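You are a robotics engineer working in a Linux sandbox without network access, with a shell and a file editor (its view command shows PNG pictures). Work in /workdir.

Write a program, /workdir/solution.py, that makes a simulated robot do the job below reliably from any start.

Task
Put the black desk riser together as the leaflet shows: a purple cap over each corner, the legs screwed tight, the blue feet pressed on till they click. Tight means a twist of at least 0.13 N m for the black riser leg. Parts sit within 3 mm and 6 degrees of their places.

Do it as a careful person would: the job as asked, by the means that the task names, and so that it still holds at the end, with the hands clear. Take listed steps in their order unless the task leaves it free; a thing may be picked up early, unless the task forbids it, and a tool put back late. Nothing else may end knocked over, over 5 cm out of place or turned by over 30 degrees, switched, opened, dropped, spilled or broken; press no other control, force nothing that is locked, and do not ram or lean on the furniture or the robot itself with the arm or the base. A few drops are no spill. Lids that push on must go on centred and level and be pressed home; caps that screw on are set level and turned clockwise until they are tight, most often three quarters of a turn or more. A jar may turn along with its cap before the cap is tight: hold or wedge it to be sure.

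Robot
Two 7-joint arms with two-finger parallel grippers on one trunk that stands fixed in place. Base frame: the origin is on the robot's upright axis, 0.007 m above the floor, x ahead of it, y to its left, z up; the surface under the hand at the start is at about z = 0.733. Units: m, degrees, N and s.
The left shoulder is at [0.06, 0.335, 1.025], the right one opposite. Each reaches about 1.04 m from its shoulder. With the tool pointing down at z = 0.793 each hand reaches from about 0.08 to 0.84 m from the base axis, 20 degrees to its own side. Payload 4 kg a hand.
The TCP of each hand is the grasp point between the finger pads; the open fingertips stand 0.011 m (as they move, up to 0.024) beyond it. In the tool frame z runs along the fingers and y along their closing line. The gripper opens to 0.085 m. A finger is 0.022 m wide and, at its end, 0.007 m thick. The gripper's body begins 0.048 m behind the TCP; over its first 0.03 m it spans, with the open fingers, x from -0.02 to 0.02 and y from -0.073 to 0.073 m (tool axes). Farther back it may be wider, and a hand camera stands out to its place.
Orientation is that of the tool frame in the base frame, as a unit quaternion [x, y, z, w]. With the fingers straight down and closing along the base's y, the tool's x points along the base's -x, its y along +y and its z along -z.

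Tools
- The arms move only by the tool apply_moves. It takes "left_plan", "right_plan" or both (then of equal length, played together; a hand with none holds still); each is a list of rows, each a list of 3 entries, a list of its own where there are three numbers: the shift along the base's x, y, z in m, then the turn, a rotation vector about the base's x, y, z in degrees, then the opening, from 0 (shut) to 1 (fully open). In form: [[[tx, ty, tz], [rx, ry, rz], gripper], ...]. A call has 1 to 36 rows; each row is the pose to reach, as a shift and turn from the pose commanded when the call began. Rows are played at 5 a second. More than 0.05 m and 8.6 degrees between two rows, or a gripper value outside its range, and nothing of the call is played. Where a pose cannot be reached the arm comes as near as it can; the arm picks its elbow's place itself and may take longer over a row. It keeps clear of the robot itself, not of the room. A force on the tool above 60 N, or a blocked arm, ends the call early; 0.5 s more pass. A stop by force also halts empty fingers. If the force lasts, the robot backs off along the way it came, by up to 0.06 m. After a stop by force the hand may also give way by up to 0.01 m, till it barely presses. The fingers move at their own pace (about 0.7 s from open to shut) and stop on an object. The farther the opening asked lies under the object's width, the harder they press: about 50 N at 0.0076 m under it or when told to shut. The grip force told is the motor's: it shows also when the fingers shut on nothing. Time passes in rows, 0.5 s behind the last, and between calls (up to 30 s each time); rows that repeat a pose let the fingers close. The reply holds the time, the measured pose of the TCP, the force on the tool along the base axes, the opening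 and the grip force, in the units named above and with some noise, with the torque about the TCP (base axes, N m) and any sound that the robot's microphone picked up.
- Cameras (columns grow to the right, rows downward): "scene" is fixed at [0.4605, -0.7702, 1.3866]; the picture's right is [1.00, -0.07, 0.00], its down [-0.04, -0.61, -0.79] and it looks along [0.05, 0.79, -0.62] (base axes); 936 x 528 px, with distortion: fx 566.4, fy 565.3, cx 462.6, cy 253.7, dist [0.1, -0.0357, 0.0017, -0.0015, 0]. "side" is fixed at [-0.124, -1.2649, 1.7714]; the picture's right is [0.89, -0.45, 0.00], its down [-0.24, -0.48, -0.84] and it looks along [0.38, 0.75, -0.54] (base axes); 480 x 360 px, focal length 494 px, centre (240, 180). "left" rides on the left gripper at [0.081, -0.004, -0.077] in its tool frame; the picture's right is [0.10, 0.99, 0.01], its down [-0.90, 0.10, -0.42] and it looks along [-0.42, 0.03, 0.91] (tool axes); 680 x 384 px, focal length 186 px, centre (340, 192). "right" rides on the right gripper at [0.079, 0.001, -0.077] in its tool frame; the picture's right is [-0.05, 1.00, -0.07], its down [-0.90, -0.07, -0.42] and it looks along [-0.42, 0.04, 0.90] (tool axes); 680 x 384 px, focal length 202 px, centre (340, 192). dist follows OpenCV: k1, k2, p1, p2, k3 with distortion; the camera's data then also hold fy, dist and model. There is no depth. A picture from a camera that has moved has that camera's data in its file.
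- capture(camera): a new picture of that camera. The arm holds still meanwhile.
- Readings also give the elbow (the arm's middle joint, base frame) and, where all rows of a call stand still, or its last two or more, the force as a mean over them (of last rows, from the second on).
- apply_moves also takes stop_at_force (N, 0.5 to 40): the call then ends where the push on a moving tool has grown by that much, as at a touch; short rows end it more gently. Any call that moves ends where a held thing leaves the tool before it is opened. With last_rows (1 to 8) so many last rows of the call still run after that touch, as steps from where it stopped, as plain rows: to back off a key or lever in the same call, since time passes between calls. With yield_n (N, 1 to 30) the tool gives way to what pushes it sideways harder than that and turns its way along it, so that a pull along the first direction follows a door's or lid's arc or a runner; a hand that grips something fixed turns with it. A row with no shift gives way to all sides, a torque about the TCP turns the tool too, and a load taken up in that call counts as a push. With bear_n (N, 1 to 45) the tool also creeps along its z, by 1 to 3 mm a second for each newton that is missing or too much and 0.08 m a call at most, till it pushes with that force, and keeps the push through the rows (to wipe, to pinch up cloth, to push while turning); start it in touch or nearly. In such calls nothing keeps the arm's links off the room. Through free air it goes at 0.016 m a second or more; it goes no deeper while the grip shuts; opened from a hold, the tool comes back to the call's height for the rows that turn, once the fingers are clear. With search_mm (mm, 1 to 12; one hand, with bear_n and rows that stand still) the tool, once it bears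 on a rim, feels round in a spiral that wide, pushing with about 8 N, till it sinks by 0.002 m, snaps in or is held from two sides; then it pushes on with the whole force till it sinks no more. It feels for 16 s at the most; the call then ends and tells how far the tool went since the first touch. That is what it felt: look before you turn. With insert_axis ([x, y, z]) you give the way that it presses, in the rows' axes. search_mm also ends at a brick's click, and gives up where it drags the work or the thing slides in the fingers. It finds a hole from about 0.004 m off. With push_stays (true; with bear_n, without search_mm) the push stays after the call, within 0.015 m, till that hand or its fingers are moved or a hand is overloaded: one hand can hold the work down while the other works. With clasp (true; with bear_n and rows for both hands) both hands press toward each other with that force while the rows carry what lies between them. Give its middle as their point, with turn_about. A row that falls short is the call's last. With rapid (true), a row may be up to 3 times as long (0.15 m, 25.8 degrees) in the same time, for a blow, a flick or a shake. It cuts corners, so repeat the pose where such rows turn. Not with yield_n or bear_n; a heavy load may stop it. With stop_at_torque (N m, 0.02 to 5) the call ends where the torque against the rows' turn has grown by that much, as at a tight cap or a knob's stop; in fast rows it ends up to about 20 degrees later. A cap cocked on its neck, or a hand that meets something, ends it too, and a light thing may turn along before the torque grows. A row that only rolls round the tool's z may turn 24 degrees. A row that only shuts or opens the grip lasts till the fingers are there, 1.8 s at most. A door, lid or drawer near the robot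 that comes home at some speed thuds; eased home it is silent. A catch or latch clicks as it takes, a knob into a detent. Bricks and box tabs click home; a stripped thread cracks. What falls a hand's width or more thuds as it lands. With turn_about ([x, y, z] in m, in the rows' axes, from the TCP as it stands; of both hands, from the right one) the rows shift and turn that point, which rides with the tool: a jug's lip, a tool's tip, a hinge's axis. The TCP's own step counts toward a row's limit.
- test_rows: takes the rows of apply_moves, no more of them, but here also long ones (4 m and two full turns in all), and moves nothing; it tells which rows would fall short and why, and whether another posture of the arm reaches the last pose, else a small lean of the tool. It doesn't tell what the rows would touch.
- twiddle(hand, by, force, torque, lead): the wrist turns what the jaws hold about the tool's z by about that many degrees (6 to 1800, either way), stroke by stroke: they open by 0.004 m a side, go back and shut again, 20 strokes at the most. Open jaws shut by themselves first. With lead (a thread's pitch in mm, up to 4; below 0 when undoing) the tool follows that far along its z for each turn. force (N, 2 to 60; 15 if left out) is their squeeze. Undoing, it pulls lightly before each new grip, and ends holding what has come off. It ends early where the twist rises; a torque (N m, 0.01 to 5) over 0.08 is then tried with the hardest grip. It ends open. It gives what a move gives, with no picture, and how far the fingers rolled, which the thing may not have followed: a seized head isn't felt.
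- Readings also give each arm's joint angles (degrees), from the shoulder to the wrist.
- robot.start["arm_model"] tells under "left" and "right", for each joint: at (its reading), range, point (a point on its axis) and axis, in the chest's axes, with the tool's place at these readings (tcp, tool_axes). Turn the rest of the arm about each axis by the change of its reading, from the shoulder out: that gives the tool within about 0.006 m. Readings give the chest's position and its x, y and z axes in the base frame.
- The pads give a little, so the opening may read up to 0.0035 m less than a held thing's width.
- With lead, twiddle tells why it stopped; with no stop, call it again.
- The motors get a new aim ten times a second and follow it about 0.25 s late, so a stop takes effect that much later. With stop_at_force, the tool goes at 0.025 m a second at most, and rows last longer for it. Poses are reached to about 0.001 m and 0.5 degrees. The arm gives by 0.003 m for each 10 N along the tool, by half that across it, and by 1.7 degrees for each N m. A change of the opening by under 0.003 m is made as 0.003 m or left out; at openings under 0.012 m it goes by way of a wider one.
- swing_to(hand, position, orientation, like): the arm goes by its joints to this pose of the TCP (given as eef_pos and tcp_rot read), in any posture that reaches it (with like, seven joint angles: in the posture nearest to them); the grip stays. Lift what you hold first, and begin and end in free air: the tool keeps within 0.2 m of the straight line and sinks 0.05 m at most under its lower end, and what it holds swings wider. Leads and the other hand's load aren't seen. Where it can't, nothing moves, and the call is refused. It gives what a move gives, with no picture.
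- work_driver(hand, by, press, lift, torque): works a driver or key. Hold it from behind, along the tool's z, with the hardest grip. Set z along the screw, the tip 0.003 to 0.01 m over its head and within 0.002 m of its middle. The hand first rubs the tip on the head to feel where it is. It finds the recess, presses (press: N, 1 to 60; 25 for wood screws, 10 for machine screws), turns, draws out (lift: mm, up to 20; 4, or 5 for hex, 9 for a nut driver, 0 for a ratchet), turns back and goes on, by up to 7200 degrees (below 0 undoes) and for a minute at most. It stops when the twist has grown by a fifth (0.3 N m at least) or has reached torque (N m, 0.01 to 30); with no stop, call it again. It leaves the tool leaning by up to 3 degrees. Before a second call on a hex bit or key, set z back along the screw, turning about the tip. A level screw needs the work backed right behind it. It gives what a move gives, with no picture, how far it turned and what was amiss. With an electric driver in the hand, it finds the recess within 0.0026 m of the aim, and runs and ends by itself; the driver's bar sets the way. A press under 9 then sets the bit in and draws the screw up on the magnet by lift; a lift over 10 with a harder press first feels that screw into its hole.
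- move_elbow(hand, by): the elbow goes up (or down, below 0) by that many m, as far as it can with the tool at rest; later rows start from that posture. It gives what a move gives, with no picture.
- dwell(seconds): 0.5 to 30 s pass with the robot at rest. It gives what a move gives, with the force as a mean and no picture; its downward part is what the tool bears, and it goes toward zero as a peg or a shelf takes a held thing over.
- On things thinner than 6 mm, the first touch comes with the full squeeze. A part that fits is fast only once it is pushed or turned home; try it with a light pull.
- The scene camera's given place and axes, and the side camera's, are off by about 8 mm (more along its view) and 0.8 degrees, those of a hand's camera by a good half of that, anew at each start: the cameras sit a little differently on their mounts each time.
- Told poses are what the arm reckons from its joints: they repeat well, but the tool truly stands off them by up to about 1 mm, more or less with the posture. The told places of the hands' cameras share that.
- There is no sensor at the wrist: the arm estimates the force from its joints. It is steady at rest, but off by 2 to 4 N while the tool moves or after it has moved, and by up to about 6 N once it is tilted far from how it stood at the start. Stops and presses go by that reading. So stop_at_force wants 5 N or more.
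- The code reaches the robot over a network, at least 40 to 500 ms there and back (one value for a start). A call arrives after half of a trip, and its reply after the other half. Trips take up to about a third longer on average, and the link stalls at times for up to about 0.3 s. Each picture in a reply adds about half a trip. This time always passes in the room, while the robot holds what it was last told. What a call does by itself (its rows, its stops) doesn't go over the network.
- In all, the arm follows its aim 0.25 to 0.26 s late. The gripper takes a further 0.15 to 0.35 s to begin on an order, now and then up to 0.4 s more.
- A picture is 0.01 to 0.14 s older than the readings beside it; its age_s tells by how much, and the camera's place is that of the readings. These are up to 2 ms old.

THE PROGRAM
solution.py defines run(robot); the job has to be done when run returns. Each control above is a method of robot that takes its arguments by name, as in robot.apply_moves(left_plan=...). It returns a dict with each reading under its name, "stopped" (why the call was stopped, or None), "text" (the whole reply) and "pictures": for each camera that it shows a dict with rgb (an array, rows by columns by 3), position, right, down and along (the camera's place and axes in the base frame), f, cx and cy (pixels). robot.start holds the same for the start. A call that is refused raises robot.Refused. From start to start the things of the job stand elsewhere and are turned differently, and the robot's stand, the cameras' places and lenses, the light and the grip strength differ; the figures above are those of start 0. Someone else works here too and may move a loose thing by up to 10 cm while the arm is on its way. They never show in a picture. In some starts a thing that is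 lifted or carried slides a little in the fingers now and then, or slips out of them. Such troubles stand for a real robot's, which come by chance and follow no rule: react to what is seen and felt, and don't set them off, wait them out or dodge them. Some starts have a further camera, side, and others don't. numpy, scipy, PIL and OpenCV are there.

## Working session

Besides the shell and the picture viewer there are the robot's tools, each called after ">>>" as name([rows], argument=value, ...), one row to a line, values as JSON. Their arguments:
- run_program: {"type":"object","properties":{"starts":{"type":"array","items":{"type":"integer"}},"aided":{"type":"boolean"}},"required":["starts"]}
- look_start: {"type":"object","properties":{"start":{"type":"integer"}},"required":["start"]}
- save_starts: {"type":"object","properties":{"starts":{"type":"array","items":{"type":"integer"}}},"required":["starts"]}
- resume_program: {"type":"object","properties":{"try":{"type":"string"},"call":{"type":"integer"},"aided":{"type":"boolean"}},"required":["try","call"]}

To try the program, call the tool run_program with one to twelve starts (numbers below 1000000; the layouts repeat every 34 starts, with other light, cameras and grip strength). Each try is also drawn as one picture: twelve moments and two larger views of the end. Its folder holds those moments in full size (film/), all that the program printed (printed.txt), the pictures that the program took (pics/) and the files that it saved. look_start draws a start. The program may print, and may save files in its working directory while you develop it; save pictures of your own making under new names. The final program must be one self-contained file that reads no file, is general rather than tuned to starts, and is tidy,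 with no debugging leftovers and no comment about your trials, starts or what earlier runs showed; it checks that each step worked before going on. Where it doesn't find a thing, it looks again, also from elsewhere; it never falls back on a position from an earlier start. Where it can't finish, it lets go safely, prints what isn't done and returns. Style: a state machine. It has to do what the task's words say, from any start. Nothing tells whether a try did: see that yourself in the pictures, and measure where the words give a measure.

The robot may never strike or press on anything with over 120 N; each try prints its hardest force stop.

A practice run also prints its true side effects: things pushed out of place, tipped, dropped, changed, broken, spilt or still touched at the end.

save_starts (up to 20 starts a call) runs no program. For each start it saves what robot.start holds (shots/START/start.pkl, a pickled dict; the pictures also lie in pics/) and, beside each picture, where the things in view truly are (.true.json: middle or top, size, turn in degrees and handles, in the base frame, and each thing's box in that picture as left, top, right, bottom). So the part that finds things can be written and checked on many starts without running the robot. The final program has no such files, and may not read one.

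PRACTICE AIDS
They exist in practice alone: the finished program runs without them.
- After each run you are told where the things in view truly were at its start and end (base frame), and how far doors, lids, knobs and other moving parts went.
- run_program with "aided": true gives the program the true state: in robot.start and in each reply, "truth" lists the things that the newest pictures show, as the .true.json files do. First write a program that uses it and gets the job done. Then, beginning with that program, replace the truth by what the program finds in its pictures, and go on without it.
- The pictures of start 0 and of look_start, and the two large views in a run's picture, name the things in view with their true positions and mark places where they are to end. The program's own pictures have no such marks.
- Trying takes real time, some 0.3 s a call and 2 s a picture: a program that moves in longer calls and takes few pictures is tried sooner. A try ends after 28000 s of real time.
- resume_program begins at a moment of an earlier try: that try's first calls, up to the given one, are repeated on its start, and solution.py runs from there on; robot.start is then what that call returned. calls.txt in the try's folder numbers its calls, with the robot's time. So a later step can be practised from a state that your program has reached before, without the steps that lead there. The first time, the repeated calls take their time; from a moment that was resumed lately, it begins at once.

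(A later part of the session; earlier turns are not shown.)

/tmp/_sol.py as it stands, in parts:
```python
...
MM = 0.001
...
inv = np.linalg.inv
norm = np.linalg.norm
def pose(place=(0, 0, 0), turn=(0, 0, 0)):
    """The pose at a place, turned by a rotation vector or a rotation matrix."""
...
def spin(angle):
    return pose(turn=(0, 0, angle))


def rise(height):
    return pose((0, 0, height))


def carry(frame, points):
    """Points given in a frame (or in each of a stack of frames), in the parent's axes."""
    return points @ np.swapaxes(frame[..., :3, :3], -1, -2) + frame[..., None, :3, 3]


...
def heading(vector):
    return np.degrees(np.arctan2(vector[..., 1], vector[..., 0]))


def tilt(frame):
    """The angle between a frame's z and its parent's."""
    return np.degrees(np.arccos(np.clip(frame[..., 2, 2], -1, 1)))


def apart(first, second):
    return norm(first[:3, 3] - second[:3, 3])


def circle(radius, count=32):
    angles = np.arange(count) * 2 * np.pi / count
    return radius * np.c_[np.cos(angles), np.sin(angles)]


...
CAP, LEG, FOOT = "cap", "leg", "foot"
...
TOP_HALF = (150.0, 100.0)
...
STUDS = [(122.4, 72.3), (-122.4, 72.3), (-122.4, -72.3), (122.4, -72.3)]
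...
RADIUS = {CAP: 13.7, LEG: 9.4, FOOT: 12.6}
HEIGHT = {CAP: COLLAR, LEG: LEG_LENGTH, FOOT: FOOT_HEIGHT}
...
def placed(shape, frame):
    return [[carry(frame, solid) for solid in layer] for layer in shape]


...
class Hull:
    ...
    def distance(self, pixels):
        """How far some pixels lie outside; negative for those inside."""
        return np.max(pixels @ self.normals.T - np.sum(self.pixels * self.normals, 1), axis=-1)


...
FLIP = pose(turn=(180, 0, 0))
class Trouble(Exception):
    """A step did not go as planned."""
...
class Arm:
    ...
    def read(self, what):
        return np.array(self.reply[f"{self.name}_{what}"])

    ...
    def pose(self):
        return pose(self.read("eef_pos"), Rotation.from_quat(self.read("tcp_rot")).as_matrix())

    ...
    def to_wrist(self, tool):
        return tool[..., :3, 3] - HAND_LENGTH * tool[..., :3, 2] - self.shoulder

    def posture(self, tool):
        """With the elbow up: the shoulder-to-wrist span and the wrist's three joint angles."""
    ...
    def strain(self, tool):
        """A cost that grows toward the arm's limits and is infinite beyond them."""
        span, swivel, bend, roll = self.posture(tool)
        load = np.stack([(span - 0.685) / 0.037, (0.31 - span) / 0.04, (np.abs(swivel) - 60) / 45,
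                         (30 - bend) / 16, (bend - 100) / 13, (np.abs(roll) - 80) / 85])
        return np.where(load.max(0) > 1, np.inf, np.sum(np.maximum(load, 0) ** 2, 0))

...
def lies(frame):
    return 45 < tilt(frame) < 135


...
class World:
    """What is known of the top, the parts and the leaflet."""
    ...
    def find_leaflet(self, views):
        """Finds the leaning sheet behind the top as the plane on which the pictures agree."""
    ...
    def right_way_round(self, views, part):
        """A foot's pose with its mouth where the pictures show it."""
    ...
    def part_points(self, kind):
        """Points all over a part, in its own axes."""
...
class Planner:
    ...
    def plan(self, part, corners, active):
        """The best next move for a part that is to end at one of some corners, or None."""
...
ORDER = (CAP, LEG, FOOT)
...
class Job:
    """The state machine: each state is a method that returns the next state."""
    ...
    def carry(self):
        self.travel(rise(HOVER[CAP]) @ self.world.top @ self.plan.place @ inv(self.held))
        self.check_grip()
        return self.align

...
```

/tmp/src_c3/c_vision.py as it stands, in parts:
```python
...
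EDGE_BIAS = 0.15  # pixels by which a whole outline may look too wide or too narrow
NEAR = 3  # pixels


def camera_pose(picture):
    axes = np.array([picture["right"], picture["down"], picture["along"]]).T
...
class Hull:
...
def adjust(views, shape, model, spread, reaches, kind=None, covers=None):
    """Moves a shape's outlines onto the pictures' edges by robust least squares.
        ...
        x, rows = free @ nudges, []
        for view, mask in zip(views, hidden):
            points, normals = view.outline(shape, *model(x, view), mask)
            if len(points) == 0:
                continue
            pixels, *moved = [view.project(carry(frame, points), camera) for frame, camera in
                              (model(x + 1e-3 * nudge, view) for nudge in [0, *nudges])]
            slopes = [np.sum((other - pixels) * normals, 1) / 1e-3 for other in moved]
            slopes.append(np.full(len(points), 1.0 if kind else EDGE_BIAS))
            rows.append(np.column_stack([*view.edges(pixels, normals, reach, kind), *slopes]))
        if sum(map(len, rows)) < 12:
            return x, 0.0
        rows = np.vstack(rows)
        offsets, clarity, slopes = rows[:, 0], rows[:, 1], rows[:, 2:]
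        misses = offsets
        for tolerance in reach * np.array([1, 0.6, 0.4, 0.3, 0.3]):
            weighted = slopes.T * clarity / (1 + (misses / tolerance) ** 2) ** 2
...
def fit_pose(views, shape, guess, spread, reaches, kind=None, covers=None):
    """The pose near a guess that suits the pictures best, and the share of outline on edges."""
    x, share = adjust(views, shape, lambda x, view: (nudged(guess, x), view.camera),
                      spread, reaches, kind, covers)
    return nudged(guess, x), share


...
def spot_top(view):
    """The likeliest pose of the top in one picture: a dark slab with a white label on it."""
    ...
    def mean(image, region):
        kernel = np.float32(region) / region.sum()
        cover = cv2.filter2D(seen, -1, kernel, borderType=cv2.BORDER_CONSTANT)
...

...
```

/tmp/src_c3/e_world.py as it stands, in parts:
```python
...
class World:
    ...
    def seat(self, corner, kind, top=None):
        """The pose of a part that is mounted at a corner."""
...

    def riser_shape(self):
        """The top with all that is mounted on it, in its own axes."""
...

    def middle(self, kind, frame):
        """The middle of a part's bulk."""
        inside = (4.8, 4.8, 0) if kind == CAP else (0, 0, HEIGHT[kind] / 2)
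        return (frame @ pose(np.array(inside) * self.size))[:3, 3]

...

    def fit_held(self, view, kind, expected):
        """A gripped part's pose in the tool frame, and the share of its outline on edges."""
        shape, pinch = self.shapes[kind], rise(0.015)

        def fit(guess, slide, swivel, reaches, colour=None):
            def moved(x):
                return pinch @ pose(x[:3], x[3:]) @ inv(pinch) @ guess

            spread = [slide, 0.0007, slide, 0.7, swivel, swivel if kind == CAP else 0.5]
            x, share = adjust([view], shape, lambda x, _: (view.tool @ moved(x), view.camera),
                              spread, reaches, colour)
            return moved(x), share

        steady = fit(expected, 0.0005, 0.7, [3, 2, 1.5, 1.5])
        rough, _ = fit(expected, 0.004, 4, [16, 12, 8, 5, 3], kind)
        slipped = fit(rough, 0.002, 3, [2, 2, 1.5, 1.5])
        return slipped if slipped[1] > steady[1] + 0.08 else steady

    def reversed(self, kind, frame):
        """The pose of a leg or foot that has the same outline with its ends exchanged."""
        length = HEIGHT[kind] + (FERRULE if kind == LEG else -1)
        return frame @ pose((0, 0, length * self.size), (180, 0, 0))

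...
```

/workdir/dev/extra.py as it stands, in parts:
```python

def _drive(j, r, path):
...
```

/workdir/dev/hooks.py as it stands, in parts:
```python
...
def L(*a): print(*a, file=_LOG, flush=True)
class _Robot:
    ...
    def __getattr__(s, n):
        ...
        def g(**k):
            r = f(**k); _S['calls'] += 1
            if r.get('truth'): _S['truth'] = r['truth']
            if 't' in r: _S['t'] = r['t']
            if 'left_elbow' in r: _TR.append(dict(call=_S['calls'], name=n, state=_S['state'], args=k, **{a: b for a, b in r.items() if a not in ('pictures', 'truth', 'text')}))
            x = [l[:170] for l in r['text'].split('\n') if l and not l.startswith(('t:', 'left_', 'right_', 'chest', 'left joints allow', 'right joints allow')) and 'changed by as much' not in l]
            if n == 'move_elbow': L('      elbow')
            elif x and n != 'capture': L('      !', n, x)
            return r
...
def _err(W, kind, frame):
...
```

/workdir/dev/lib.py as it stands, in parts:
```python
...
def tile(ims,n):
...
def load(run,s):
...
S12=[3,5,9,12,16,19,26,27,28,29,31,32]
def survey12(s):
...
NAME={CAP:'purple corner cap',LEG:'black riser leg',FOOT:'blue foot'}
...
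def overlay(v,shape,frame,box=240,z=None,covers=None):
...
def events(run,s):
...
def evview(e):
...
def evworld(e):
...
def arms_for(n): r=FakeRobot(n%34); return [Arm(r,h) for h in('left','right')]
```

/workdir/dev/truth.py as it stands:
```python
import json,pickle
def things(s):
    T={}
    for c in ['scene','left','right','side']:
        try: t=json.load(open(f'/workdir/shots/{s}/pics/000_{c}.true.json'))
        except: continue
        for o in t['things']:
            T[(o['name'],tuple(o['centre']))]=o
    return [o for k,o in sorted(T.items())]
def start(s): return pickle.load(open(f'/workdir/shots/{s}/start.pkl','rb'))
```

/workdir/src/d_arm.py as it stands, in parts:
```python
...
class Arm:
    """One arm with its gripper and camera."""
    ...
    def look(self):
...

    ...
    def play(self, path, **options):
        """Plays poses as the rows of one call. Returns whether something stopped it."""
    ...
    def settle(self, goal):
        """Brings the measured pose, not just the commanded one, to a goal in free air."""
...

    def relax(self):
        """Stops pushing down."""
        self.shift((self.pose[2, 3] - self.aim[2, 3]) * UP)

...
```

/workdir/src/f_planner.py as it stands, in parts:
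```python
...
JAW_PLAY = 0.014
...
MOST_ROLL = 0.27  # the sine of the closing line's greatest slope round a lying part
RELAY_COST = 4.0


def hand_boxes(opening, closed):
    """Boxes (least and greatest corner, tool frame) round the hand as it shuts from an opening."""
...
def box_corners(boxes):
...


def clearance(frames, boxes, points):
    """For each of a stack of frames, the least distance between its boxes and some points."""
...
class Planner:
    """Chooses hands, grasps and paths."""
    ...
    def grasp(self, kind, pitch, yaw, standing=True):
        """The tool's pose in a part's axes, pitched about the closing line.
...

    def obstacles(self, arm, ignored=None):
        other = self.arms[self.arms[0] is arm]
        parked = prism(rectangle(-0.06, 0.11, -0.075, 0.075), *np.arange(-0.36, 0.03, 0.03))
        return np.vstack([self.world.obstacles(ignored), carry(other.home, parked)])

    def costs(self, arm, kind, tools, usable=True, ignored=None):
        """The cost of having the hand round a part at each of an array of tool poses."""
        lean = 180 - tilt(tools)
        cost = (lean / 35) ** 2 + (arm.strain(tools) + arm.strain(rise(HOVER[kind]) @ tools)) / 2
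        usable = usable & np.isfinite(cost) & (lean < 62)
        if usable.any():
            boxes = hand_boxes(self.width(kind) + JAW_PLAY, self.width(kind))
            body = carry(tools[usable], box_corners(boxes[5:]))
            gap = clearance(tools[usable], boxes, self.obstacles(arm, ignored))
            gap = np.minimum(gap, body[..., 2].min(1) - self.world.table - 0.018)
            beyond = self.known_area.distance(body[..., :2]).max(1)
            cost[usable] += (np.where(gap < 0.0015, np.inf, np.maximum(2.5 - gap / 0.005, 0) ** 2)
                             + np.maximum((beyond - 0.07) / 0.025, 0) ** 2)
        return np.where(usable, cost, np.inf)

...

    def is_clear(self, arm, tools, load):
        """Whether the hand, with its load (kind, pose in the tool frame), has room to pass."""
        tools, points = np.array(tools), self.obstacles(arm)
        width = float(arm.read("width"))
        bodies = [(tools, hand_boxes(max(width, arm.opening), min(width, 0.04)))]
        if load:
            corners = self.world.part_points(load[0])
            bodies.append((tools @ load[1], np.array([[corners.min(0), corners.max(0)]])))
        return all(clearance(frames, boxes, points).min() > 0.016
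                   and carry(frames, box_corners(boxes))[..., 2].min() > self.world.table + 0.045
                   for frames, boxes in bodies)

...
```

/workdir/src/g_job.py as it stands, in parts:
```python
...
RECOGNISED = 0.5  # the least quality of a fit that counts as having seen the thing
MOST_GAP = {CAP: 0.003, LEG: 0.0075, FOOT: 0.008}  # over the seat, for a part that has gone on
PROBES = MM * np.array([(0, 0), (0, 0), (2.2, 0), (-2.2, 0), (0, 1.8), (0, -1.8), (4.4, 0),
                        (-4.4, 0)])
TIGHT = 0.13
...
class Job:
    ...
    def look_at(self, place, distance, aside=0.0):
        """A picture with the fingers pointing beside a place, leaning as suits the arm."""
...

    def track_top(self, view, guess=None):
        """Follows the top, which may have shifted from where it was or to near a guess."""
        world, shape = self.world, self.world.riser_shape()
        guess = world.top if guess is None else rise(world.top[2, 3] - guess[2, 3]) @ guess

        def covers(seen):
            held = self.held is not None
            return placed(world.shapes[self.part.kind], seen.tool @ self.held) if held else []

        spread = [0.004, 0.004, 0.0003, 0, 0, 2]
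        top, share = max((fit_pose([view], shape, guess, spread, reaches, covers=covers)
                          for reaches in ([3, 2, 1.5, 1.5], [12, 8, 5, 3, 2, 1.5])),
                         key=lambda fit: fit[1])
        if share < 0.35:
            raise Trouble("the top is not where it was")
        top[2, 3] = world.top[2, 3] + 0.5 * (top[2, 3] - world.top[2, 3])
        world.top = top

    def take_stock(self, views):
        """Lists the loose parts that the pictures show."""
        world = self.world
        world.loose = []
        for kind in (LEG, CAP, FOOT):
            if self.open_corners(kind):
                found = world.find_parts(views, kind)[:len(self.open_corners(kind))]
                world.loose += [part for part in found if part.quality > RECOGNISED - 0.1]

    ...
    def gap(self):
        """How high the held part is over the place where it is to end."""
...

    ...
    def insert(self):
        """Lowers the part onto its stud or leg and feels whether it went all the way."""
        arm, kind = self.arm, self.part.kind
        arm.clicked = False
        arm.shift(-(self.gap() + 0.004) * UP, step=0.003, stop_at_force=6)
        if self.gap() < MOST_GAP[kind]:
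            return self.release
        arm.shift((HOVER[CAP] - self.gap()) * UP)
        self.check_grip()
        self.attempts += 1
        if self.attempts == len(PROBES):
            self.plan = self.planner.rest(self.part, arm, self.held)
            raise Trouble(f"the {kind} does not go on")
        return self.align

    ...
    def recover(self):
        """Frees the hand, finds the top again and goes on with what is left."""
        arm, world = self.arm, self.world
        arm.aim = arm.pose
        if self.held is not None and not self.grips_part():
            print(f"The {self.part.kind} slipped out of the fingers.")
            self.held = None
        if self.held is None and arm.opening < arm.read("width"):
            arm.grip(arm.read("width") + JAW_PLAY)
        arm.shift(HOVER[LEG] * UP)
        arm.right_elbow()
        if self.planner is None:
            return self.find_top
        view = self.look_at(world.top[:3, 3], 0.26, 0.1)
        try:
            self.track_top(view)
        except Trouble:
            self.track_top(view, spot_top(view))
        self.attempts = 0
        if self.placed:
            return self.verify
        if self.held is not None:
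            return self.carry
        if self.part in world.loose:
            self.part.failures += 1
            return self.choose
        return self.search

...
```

```bash
cd /workdir; python3 - <<'E'
p='/workdir/src/c_vision.py'; s=open(p).read()
s=s.replace("1.0 if kind else EDGE_BIAS","1.0 if kind and reach > NEAR else EDGE_BIAS")
open(p,'w').write(s)
p='/workdir/src/e_world.py'; s=open(p).read()
a=s.index('    def fit_held('); b=s.index('    def reversed(')
s=s[:a]+'''    def fit_held(self, view, kind, expected):
        """A gripped part's pose in the tool frame; it may have slid between the pads."""
        shape, pinch = self.shapes[kind], rise(0.015)

        def fit(guess, slide, reaches):
            def moved(x):
                return pinch @ pose(x[:3], x[3:]) @ inv(pinch) @ guess

            x, share = adjust([view], shape, lambda x, _: (view.tool @ moved(x), view.camera),
                              [slide, 0.0007, slide, 0.5, SWIVEL, 0.5], reaches, kind)
            return moved(x), share

        steady = fit(expected, 0.0005, FINE)
        guesses = [fit(expected, 0.004, [16, 12, 8, 5])[0]]
        guesses += [pose((x, 0, z)) @ expected for x, z in circle(0.003, 6)]
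        slid = max((fit(guess, 0.0015, FINE) for guess in guesses), key=lambda fit: fit[1])
        return slid if slid[1] > steady[1] + 0.08 else steady

'''+s[b:]
s=s.replace("[3, 2, 1.5, 1.5]","FINE")
s=s.replace('''    def middle(self, kind, frame):''','''    def track_top(self, view, covers, lost=False):
        """Follows the top, which may have been pushed or turned along; if lost, from farther."""
        shape, old = self.riser_shape(), self.top
        pivot = min((self.seat(corner, CAP) for corner in range(len(STUDS))),
                    key=lambda seat: apart(seat, view.tool))
        guesses = [pivot @ spin(angle) @ inv(pivot) @ old for angle in (0, -4, 4, -9, 9, -15, 15)]
        if lost:
            spotted = spot_top(view)
            spotted[2, 3] = old[2, 3]
            guesses.append(spotted @ spin(180 * (spotted[:3, 0] @ old[:3, 0] < 0)))
        top, share = fit_pose([view], shape, old, [0.004, 0.004, 0.0003, 0, 0, 2], FINE,
                              covers=covers)
        for guess in guesses:
            if share > 0.7:
                break
            other = fit_pose([view], shape, guess, [0.02, 0.02, 0.0003, 0, 0, 6],
                             [24, 16, 12, 8, 5, *FINE], covers=covers)
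            if other[1] > share + 0.05:
                top, share = other
        if share < 0.45:
            raise Trouble("the top is not where it was")
        top[2, 3] = (top[2, 3] + old[2, 3]) / 2
        self.top = top

    def middle(self, kind, frame):''')
open(p,'w').write(s)
p='/workdir/src/c_vision.py'; s=open(p).read()
s=s.replace("NEAR = 3  # pixels\n","NEAR = 3  # pixels\nFINE = [NEAR, 2, 1.5, 1.5]  # how far edges are sought in the rounds of a close fit\nSWIVEL=0.5\n")
open(p,'w').write(s)
p='/workdir/src/g_job.py'; s=open(p).read()
a=s.index('    def track_top('); b=s.index('    def take_stock(')
s=s[:a]+'''    def track_top(self, view, lost=False):
        def covers(seen):
            held = self.held is not None
            return placed(self.world.shapes[self.part.kind], seen.tool @ self.held) if held else []

        self.world.track_top(view, covers, lost)

'''+s[b:]
s=s.replace('''        view = self.look_at(world.top[:3, 3], 0.26, 0.1)
        try:
            self.track_top(view)
        except Trouble:
            self.track_top(view, spot_top(view))
''','''        self.track_top(self.look_at(world.top[:3, 3], 0.26, 0.1 * (-1) ** self.troubles), True)
''')
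s=s.replace("[3, 2, 1.5, 1.5]","FINE")
open(p,'w').write(s)
E
cat > /tmp/h.py <<'E'
exec(open('/workdir/dev/lib.py').read())
np.set_printoptions(precision=1)
rng=np.random.default_rng(0); R={k:[] for k in NAME}; t0=time.time(); n=0
for run,s in [(16,0),(16,3),(16,12),(16,16),(15,12),(14,0)]:
    for e in events(run,s):
        if e['state']!='align' or not e['truth']: continue
        v=evview(e); W=evworld(e); kind=e['part'][0]
        def err(h):
            c=(v.tool@h@pose(np.array((4.8,4.8,3) if kind==CAP else (0,0,HEIGHT[kind]/2))*W.size))[:3,3]
            o=min((o for o in e['truth'] if o['name']==NAME[kind]),key=lambda o:norm(c-o['centre'])); return v.tool[:3,:3].T@(c-o['centre'])*1000
        h0,q0=W.fit_held(v,kind,e['held']); a=rng.uniform(0,6.28); g=pose((.003*np.cos(a),0,.003*np.sin(a)))@e['held']
        h1,q1=W.fit_held(v,kind,g); n+=2
        R[kind].append(np.r_[s,e['call'],err(e['held']),err(h0),q0*100,(h1-h0)[:3,3]*1000,q1*100])
print((time.time()-t0)/n)
for k,r in R.items():
    r=np.array(r); print(k,len(r),'rms exp',np.sqrt((r[:,2:5]**2).mean(0)),'fit',np.sqrt((r[:,5:8]**2).mean(0)),'mean',r[:,5:8].mean(0),'slid-vs-fit',np.sqrt((r[:,9:12]**2).mean(0)),'q',np.percentile(r[:,8],[0,20,50]))
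    print(r[(np.abs(r[:,5:7]).max(1)>1.5)|(np.abs(r[:,9:11]).max(1)>1)].round(1))
E
python3 /tmp/h.py
```

```text
Traceback (most recent call last):
  File "/tmp/h.py", line 5, in <module>
    for e in events(run,s):
             ~~~~~~^^^^^^^
  File "<string>", line 44, in events
FileNotFoundError: [Errno 2] No such file or directory: '/workdir/runs/015_start12/ev.pkl'
```

```bash
cd /workdir; sed -i 's/,(15,12),(14,0)//' /tmp/h.py; python3 /tmp/h.py
```

```text
0.04807410805912341
cap 19 rms exp [0.7 0.6 0.7] fit [0.7 0.5 0.7] mean [-0.  -0.1 -0.5] slid-vs-fit [0.8 0.3 1.5] q [72.6 76.1 79.2]
[[ 12.  120.   -0.3   0.9  -0.4  -0.4   0.8  -0.1  80.2  -1.7  -0.6   1.8  84.9]
 [ 12.  145.   -0.1  -0.3  -0.6  -0.8  -0.1  -1.1  77.2  -1.2   0.4   2.7  81.3]
 [ 12.  163.   -2.    0.    0.4  -2.    0.    0.5  86.7   0.   -0.1  -0.6  79.2]
 [ 16.  126.    0.1   0.6  -0.3   0.   -0.   -0.4  96.7  -1.1  -0.4   1.9  90.7]
 [ 16.  151.   -0.1  -0.5  -0.2   0.4  -0.5  -0.   92.8   1.5   0.5  -2.2  88.9]
 [ 16.  176.   -1.   -0.2  -0.4  -0.6  -0.1  -0.1  72.6  -1.1   0.4   2.8  71.7]]
leg 26 rms exp [1.3 0.7 1.1] fit [1.6 0.5 1.6] mean [ 0.7 -0.2  0.7] slid-vs-fit [3.  0.3 2.5] q [59.1 71.1 77.4]
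[[  0.  273.   -0.5  -0.4   0.4  -0.4   0.2   0.4  80.3   1.1   0.   -1.6  79.3]
 [  3.  169.    0.1   0.    1.6  -0.2  -0.3   1.5  72.2  -1.9  -0.1   1.5  71.4]
 [  3.  350.    0.8  -0.7   1.2   0.8  -0.2   1.2  75.4   1.6  -0.    2.1  72.8]
 [  3.  356.    0.6  -0.9   1.    0.4  -0.7   0.7  78.3  -1.1   0.1   0.9  78.1]
 [  3.  362.    0.9  -0.1   0.9   1.   -0.    0.9  71.1   1.7  -0.2  -1.5  75.7]
 [  3.  368.    1.9  -0.3   1.1   1.8  -0.1   1.1  72.6  -0.6   0.1   0.9  76.9]
 [  3.  374.    1.9  -0.4   1.9   1.8  -0.3   1.9  76.8  -1.7   0.1   2.   80.8]
 [  3.  380.    2.1   0.4   1.6   2.1   0.4   1.6  71.1  -0.6   0.2   0.9  71.2]
 [  3.  386.    2.2  -0.2   0.8   2.   -0.2   0.8  74.9  -0.5   0.    1.5  78.6]
 [  3.  392.    1.6  -0.1   1.9   1.5  -0.1   1.9  78.   -1.4   0.3   1.6  79.4]
 [  3.  402.    2.3   0.4   1.    2.2   0.5   0.9  59.1  -3.7   0.3  -1.5  61.8]
 [  3.  520.   -2.5  -0.9   0.2  -2.5  -1.    0.2  60.2  13.7   1.4 -10.5  65.2]
 [  3.  526.   -1.9  -1.3   0.2   5.9  -0.6  -6.   72.7   0.1   0.   -0.4  69.2]
 [ 12.  190.   -0.   -1.1   1.5  -0.3  -0.6   1.4  89.2  -1.2   0.1   1.2  92.9]
 [ 12.  315.   -0.4  -0.4   1.4  -0.3  -0.4   1.4  94.1   1.6  -0.1  -2.4  95.9]
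 [ 16.  368.   -0.6   0.6   0.6  -0.5   0.4   0.8  92.7  -1.1   0.    1.6  91.1]]
foot 14 rms exp [0.6 0.4 1.1] fit [0.4 0.4 0.6] mean [-0.  -0.   0.3] slid-vs-fit [0.6 0.1 0.8] q [80.9 88.1 91.1]
[[  0.  587.   -0.6   0.2   0.8  -0.7   0.3   0.3  90.8   1.6   0.   -1.8  89.4]]
```

```bash
cd /workdir; python3 - <<'E'
p='/workdir/src/e_world.py'; s=open(p).read()
a=s.index('    def fit_held('); b=s.index('    def reversed(')
s=s[:a]+'''    def fit_held(self, view, kind, expected):
        """A gripped part's pose in the tool frame; it may have slid or swivelled in the pads."""
        shape, pinch = self.shapes[kind], rise(0.015)

        def fit(guess, slide, swivel, reaches):
            def moved(x):
                return pinch @ pose(x[:3], x[3:]) @ inv(pinch) @ guess

            x, share = adjust([view], shape, lambda x, _: (view.tool @ moved(x), view.camera),
                              [slide, 0.0007, slide, 0.5, swivel, 0.5], reaches, kind)
            return moved(x), share - 25 * apart(moved(x) @ grip, expected @ grip)

        grip = inv(expected) @ pinch
        rough, _ = fit(expected, 0.001, 2, [16, 12, 8, 5])
        fits = [fit(expected, 0.0005, 0.5, FINE), fit(rough, 0.0005, 1, FINE)]
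        fits += [fit(pose((x, 0, z)) @ expected, 0.0007, 0.5, FINE) for x, z in circle(0.002, 6)]
        best = max(fits, key=lambda fit: fit[1])
        return best if best[1] > fits[0][1] + 0.05 else fits[0]

'''+s[b:]
open(p,'w').write(s)
E
sed -i '/^SWIVEL=0.5/d' src/c_vision.py; sed -i 's/max(1)>1.5)|(np.abs(r\[:,9:11\]).max(1)>1)/max(1)>2.2)|(np.abs(r[:,9:11]).max(1)>1.8)/' /tmp/h.py; python3 /tmp/h.py
```

```text
0.046814839718705516
cap 19 rms exp [0.7 0.6 0.7] fit [0.7 0.5 0.7] mean [-0.  -0.1 -0.5] slid-vs-fit [0.8 0.3 1.4] q [71.3 75.  79.4]
[]
leg 26 rms exp [1.3 0.7 1.1] fit [1.2 0.5 1. ] mean [ 0.6 -0.2  0.9] slid-vs-fit [2.3 0.2 1.6] q [58.7 70.9 77. ]
[[  3.  169.    0.1   0.    1.6  -0.2  -0.3   1.5  71.4  -1.9  -0.1   1.5  70.6]
 [  3.  368.    1.9  -0.3   1.1   1.8  -0.1   1.1  72.1  -1.9   0.3  -2.1  63.7]
 [  3.  392.    1.6  -0.1   1.9   1.5  -0.1   1.9  77.6  -2.8   0.3  -2.7  72.3]
 [  3.  402.    2.3   0.4   1.    2.2   0.5   0.9  58.7  -2.    0.2  -2.6  52. ]
 [  3.  520.   -2.5  -0.9   0.2  -2.5  -1.    0.2  59.8  10.1   0.5   0.9  60.2]]
foot 14 rms exp [0.6 0.4 1.1] fit [0.4 0.4 0.6] mean [-0.1 -0.   0.4] slid-vs-fit [0.9 0.1 1.6] q [80.3 86.3 89.4]
[[  3.  624.    1.6   0.1   3.1   0.3  -0.2   0.8  84.4  -2.4   0.1   4.8  57.3]]
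```

```bash
cd /workdir; cat > /tmp/i.py <<'E'
exec(open('/workdir/dev/lib.py').read())
ims=[]
for s,cs in [(3,(392,520,652)),(12,(190,315)),(0,(273,))]:
  for e in events(16,s):
    if e['call'] in cs:
        v=evview(e); W=evworld(e); k=e['part'][0]; h,q=W.fit_held(v,k,e['held'])
        ims.append(overlay(v,W.shapes[k],v.tool@h,box=450,z=2.6))
cv2.imwrite('/tmp/a.png',tile(ims,3))
E
python3 /tmp/i.py
```

```text
(no output)
```

View /tmp/a.png

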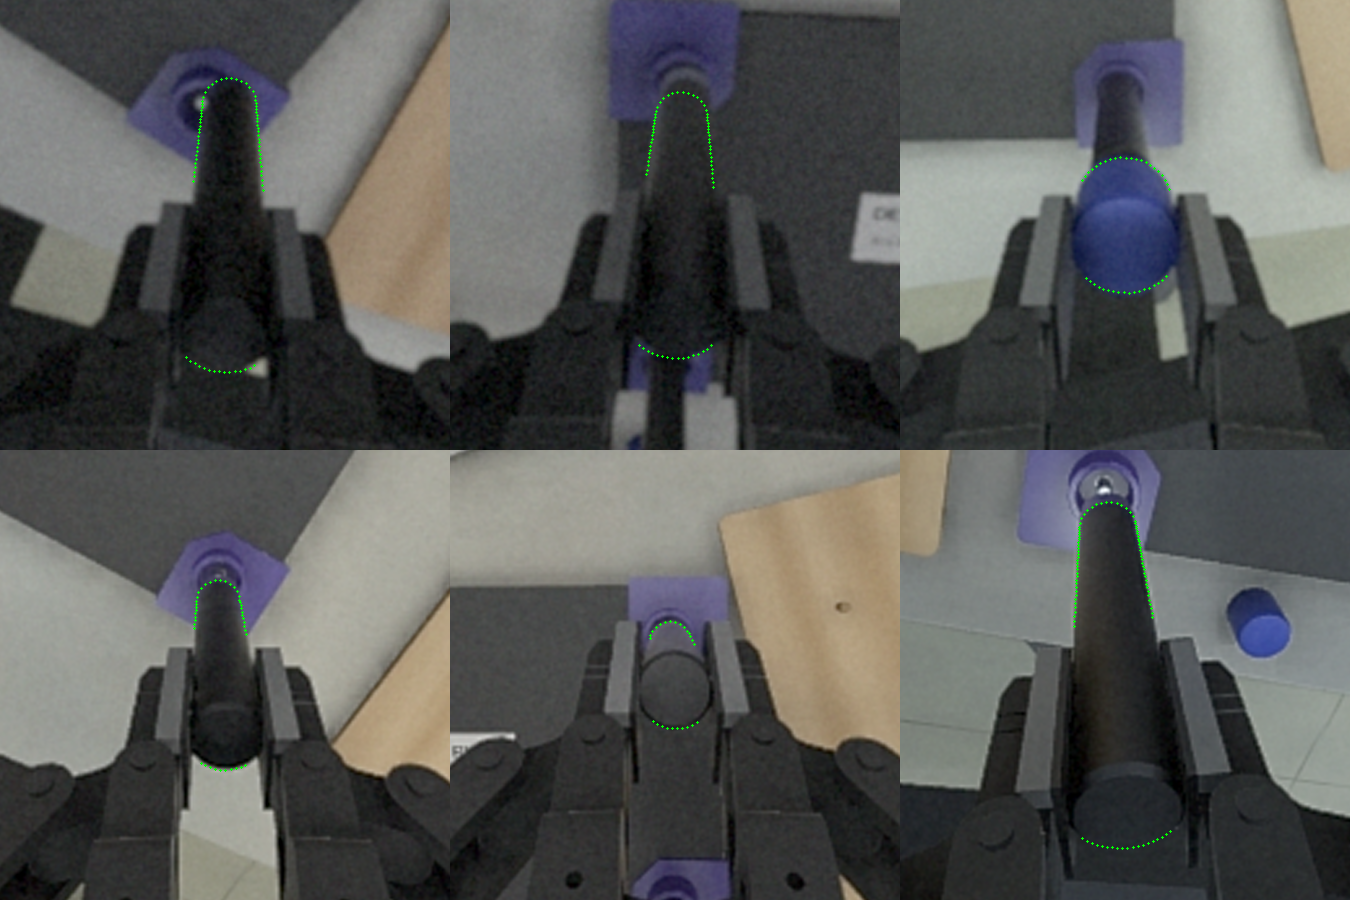

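```bash
cd /workdir; python3 - <<'E'
p='/workdir/src/f_planner.py'; s=open(p).read()
a=s.index('    def obstacles(self, arm'); b=s.index('    def costs(')
s=s[:a]+'''    def passes_other_hand(self, arm, tools):
        """Whether an arm keeps clear of the hand that waits at home."""
        other = self.arms[self.arms[0] is arm].home[:3, 3]
        wrist = arm.shoulder + arm.to_wrist(tools)
        points = np.linspace(wrist, tools[..., :3, 3], 4)
        return norm((points - other)[..., :2], axis=-1).min(0) > 0.19

'''+s[b:]
s=s.replace("usable = usable & np.isfinite(cost) & (lean < 62)","usable = usable & np.isfinite(cost) & (lean < 62) & self.passes_other_hand(arm, tools)")
s=s.replace("self.obstacles(arm, ignored)","self.world.obstacles(ignored)")
a=s.index('    def is_clear(')
s=s[:a]+'''    def room(self, arm, tools, load):
        """The least room that the hand and its load (kind, pose in the tool frame) have."""
        tools, points = np.array(tools), self.world.obstacles()
        width = float(arm.read("width"))
        bodies = [(tools, hand_boxes(max(width, arm.opening), min(width, 0.04)))]
        if load:
            corners = self.world.part_points(load[0])
            bodies.append((tools @ load[1], np.array([[corners.min(0), corners.max(0)]])))
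        return min(min(clearance(frames, boxes, points).min(),
                       carry(frames, box_corners(boxes))[..., 2].min() - self.world.table - CLUTTER)
                   for frames, boxes in bodies)

    def crossing(self, arm, start, goal, load=None):
        """The lowest level route from over one pose to over another that is clear."""
        options = []
        for height in max(start[2, 3], goal[2, 3]) + np.arange(0, 0.36, 0.02):
            route = arm.route(*(rise(height - end[2, 3]) @ end for end in (start, goal)))
            options.append((self.room(arm, route, load), route))
            if options[-1][0] > 0.016:
                break
        room, route = max(options, key=lambda option: option[0])
        if room < 0.002:
            raise Trouble("there is no clear way for the hand")
        return route


'''
s=s.replace("RELAY_COST = 4.0\n","CLUTTER = 0.029  # the height of the boards with their pegs, which are not measured\nRELAY_COST = 4.0\n")
open(p,'w').write(s)
E
cat > /tmp/t9.py <<'E'
exec(open('/workdir/dev/lib.py').read())
np.set_printoptions(precision=1)
class R: pass
for s in (28,31,32):
    V,top,size=survey12(s); r=R(); r.start=start(s); J=Job(r); W=J.world=World(top,size); TH=things(s); W.find_leaflet(V); J.take_stock(V)
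    P=Planner(W,J.arms); W.mounted=[[CAP,LEG] for _ in range(4)]
    p=[p for p in W.loose if lies(p.pose)][0]; W.loose=[p]
    p.pose=W.right_way_round(V,p); p.pose=p.pose@spin(heading(p.pose[2,:2]))
    print(s,p.pose[:3,3]*1000,'axis',heading(p.pose[:3,2]),'leaflet local',(inv(W.leaflet@pose(turn=(30,0,0)))@p.pose)[:3,3]*1000,[o for o in TH if 'leaf' in o['name']], 'top',W.top[:2,3]*1000,heading(W.top[:3,0]))
    for arm in J.arms:
      for pitch in (40,50,60,70,80,90,110,130):
        o=''
        for sg,yaw in((1,180),(-1,0)):
            t=(p.pose@P.grasp(FOOT,sg*pitch,yaw,False))[None]; boxes=hand_boxes(P.width(FOOT)+JAW_PLAY,P.width(FOOT)); body=carry(t,box_corners(boxes[5:]))
            if np.isfinite(arm.strain(t)[0]): o+='  | %d strain %.1f %s gap %.0f low %.0f beyond %.0f'%(sg*pitch,arm.strain(t)[0],np.array(arm.posture(t)).ravel()*[1000,1,1,1],clearance(t,boxes,W.obstacles(p.pose))[0]*1000,(body[...,2].min()-W.table)*1000,P.known_area.distance(body[...,:2]).max()*1000)
        if o: print('  ',arm.name,o)
E
python3 /tmp/t9.py
```

```text
28 [ 800.7 -138.7  753.4] axis 11.274063997731968 leaflet local [228.4 -71.   13. ] [] top [635.2  74.1] -82.0108462532295
   right   | 110 strain 0.0 [667.8  -2.   44.4  -5.3] gap 30 low 67 beyond -34
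31 [601.3 537.2 743.7] axis 26.39162278777781 leaflet local [-430.9   -4.    13. ] [] top [547.  127.6] -77.69291551335671
   left   | 70 strain 0.2 [702.3  -1.6  92.2   4.4] gap 30 low 67 beyond 167
   left   | 80 strain 0.0 [648.1  -0.9  70.6   4.7] gap 30 low 73 beyond 113
   left   | 90 strain 0.0 [592.3  -0.   51.5   5.5] gap 30 low 77 beyond 92
32 [ 730.2 -373.2  744.3] axis -1.0840538682785412 leaflet local [183.8 -33.4  13. ] [] top [ 617.2 -147.5] -93.75234771564591
   right   | 90 strain 0.0 [689.3   0.   69.8   2.2] gap 0 low 77 beyond -60
   right   | 110 strain 0.1 [571.    2.1  26.    4.4] gap 11 low 67 beyond -67
```

```bash
cd /workdir; cat > /tmp/mkw.py <<'E'
exec(open('/workdir/dev/lib.py').read())
class R: pass
D={}
for s in S12:
    V,top,size=survey12(s); r=R(); r.start=start(s); J=Job(r); W=J.world=World(top,size); W.find_leaflet(V); J.take_stock(V)
    D[s]=dict(world=dict(top=W.top, size=W.size, table=W.table, leaflet=W.leaflet, mounted=[list(m) for m in W.mounted], loose=[(p.kind, W.right_way_round(V,p)) for p in W.loose]))
pickle.dump(D,open('/workdir/dev/worlds12.pkl','wb'))
E
python3 /tmp/mkw.py
cat > dev/plantest.py <<'E'
exec(open('/workdir/dev/lib.py').read())
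import copy
np.set_printoptions(precision=0)
D=pickle.load(open('/workdir/dev/worlds12.pkl','rb')); mode=sys.argv[1]; N=int(sys.argv[2]); rng=np.random.default_rng(1)
kind={'lie':FOOT,'up':FOOT,'own':FOOT,'leg':LEG,'cap':CAP,'capside':CAP,'capok':CAP}[mode]; res=[]; t0=time.time(); np_=0
for s in S12:
  out=[]
  for n in range(N):
    W=evworld(copy.deepcopy(D[s])); arms=arms_for(s); P=Planner(W,arms)
    mine=[p for p in W.loose if p.kind==kind]; rng.shuffle(mine); k=rng.integers(0,4); order=rng.permutation(4)
    if mode=='own':
        mine.sort(key=lambda p:lies(p.pose)); k=3
        if not lies(mine[-1].pose): continue
    W.mounted=[list(ORDER[:ORDER.index(kind)])+([kind] if c in order[:k] else []) for c in range(4)]
    W.loose=[p for p in W.loose if ORDER.index(p.kind)>ORDER.index(kind)]+mine[k:]; p=mine[-1]
    while mode!='own':
        a=rng.uniform(); c=p.pose[:3,3]*a+(1-a)*W.seat(order[3],kind)[:3,3]+rng.normal(0,.05,3); c[2]=W.table
        if (np.abs((inv(W.top)@pose(c))[:2,3])<np.array(TOP_HALF)*W.size).all(): c[2]=W.top[2,3]
        f=pose(c,(0,0,rng.uniform(0,360)))
        if mode=='up': f=f@rise(24*W.size)@FLIP
        elif mode=='cap': f=f@rise(17*W.size)@FLIP
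        elif mode=='capok': f=f@rise(11*W.size)
        elif mode=='capside': f=f@rise(31.6*W.size)@pose(turn=(0,90,0))
        else: f=f@pose((0,0,RADIUS[kind]*W.size),(0,-90,0))@rise(-HEIGHT[kind]/2*W.size)
        pts=carry(f,W.part_points(kind)); ob=W.obstacles(p.pose); ob=ob[ob[:,2]>c[2]+.002]
        if c[0]>.3 and (inv(W.leaflet@pose(turn=(30,0,0)))@pose(c))[1,3]<-.015 and norm(pts[:,None]-ob[None],axis=2).min()>.008: p.pose=f; break
    o=''; ok=False; first=p.pose.copy()
    for step in range(5):
        if p.kind!=CAP and lies(p.pose): p.pose=p.pose@spin(heading(p.pose[2,:2]))
        pl=P.plan(p,list(order[k:]),arms[0]); np_+=1
        if pl is None: o+='NONE'+(str(first[:2,3]*1000)+'%.0f'%heading(first[:3,2]) if step==0 else ''); break
        o+='%s%d/%.0f'%(pl.arm.name[0],round(180-tilt(pl.pick)),pl.cost)
        if pl.corner is not None: ok=True; break
        o+='>'; p.pose=W.top@pl.place
    res.append(ok); out.append(o)
  if out: print(s,'  '.join(out))
print(np.mean(res),(time.time()-t0)/np_)
E
(python3 dev/plantest.py own 3; python3 dev/plantest.py lie 5) > /tmp/o1 & (python3 dev/plantest.py up 3; python3 dev/plantest.py leg 4) > /tmp/o2; wait; cat /tmp/o1 /tmp/o2
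```

```text
16 l100/20>l30/9  l100/20>l30/9  l100/20>l30/9
28 r110/20>l30/8  r110/20>l40/7  r110/20>l40/7
31 l90/20>l40/8  l90/20>l60/9  l90/19>r30/8
32 r100/22>r30/9  r100/20>l40/7  r100/21>r30/8
1.0 1.017923394838969
3 l60/11  r60/10  r90/18>l40/8  r60/14  l60/10
5 r50/6  l60/9  r100/21>l30/8  r70/21>r60/9  r90/18>l30/8
9 l90/20>r30/9  l90/20>r40/10  l80/25>l30/8  l90/26>r30/9  l60/7
12 l60/6  l100/20>l30/7  l50/6  r60/10  l110/26>l60/10
16 l40/6  l40/6  l60/9  l60/9  l60/7
19 l70/24>l50/9  l40/6  r40/6  l90/20>l30/9  l60/9
26 l90/17>l30/7  l40/4  l100/22>r40/6  l60/6  r50/6
27 l60/11  l60/9  r60/12  r60/6  r40/10
28 r100/20>l40/8  r60/7  l110/24>r30/7  r100/19>l40/7  r130/23>l40/7
29 l120/23>r30/7  l50/5  l60/5  r50/7  l120/22>r30/7
31 NONE[527. 251.]142  r60/11  l50/10  l60/9  r40/10
32 r40/9  r60/8  r90/19>l40/7  r100/20>r30/8  l50/7
0.9833333333333333 1.0321912678276621
3 r130/23>l40/8  r130/24>l40/9  r130/43>l40/8
5 r130/25>r30/9  r130/28>r30/9  r130/23>l30/8
9 r130/25>r30/9  r130/25>r30/9  l130/23>l30/8
12 NONE[ 717. -142.]65  NONE[ 740. -109.]-2  NONE[723. 388.]-165
16 l130/23>r30/8  NONE[341. 223.]-7  l130/23>r30/8
19 l130/24>l30/9  l130/25>l30/9  l130/24>l30/9
26 r130/21>l40/6  l130/21>r40/6  l130/20>r40/6
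27 l130/21>l40/7  l130/22>l40/7  l130/21>l40/7
28 l130/23>r40/8  r130/21>l40/7  l130/21>r40/7
29 l130/20>r30/7  l130/20>r30/7  l130/20>r30/7
31 l130/29>r30/8  l130/24>l30/9  l130/24>r30/8
32 l130/25>r30/9  r130/34>l40/7  r130/23>l40/7
0.8888888888888888 1.0431640709147734
3 l60/8  r100/19>r50/7  r50/8  r60/4
5 r60/5  r80/19>l60/6  l50/8  r60/5
9 r60/4  l60/4  l60/6  r60/4
12 l60/3  l50/3  r50/6  r50/8
16 l50/8  r60/7  l60/7  l60/9
19 l100/20>l50/5  l60/7  NONE[789. -20.]160  l70/17>l50/5
26 r60/5  l110/23>r60/7  l60/4  l50/3
27 l60/10  l100/19>r50/6  l90/21>r50/6  r50/8
28 l80/23>l50/6  l90/23>l50/6  r50/8  r60/4
29 l100/23>r60/7  r90/22>l50/5  r50/4  r50/8
31 l50/9  r60/4  r80/18>r50/6  l60/4
32 r60/17  r50/8  r50/4  r80/19>l50/5
0.9791666666666666 0.4791303189074407
```

```bash
cd /workdir; python3 - <<'E'
p='/workdir/src/g_job.py'; s=open(p).read()
s=s.replace('''        if self.gap() < MOST_GAP[kind]:
            return self.release
''','''        if self.gap() > MOST_GAP[kind]:
            arm.feel_round()
        if self.gap() < MOST_GAP[kind]:
            return self.release
''')
s=s.replace("MOST_GAP = {CAP: 0.003, LEG: 0.0075, FOOT: 0.008}","MOST_GAP = {CAP: 0.0045, LEG: 0.006, FOOT: 0.008}")
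s=s.replace('''PROBES = MM * np.array([(0, 0), (0, 0), (2.2, 0), (-2.2, 0), (0, 1.8), (0, -1.8), (4.4, 0),
                        (-4.4, 0)])''','''PROBES = MM * np.array([(0, 0), (0, 0), *circle(1.8, 6), *circle(4.4, 2)])''')
open(p,'w').write(s)
p='/workdir/src/d_arm.py'; s=open(p).read()
s=s.replace('''    def relax(self):''','''    def feel_round(self):
        """Rubs what the hand holds in a small spiral until it sinks."""
        self.play([self.aim], bear_n=9, search_mm=4, insert_axis=[0, 0, -1])
        self.aim = self.pose

    def relax(self):''')
open(p,'w').write(s)
E
cp dev/extra.py dev/extra0.py; cat >> dev/extra.py <<'E'
_ins = Job.insert; _rng = np.random.default_rng(3)
def insert(j):
    if j.attempts == 0:
        a = _rng.uniform(0, 6.28); d = 0.0028 * np.array([np.cos(a), np.sin(a), 0]); L('    inject', d * 1000); j.arm.settle(pose(d) @ j.arm.pose)
    return _ins(j)
Job.insert = insert
_fr = Arm.feel_round
def feel_round(a):
    j = _S['job']; t = _S['t']; L('    before gap %.1f' % (j.gap() * 1000)); _fr(a)
    L('    felt gap %.1f' % (j.gap() * 1000), 'off', ((j.arm.pose @ j.held) - j.world.top @ j.plan.place)[:2, 3] * 1000, 'F', a.read('ft_force'), 'dt %.0f' % (_S['t'] - t), a.reply['text'].split('chest axes')[-1][-200:] if 0 else '')
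    v = a.look(); L('    now', _err(j.world, j.part.kind, v.tool @ j.held))
Arm.feel_round = feel_round
E
sed -i 's/x = \[l\[:170\]/x = [l[:330]/' dev/hooks.py; dev/build.sh
```

```text
1651 solution.py
```

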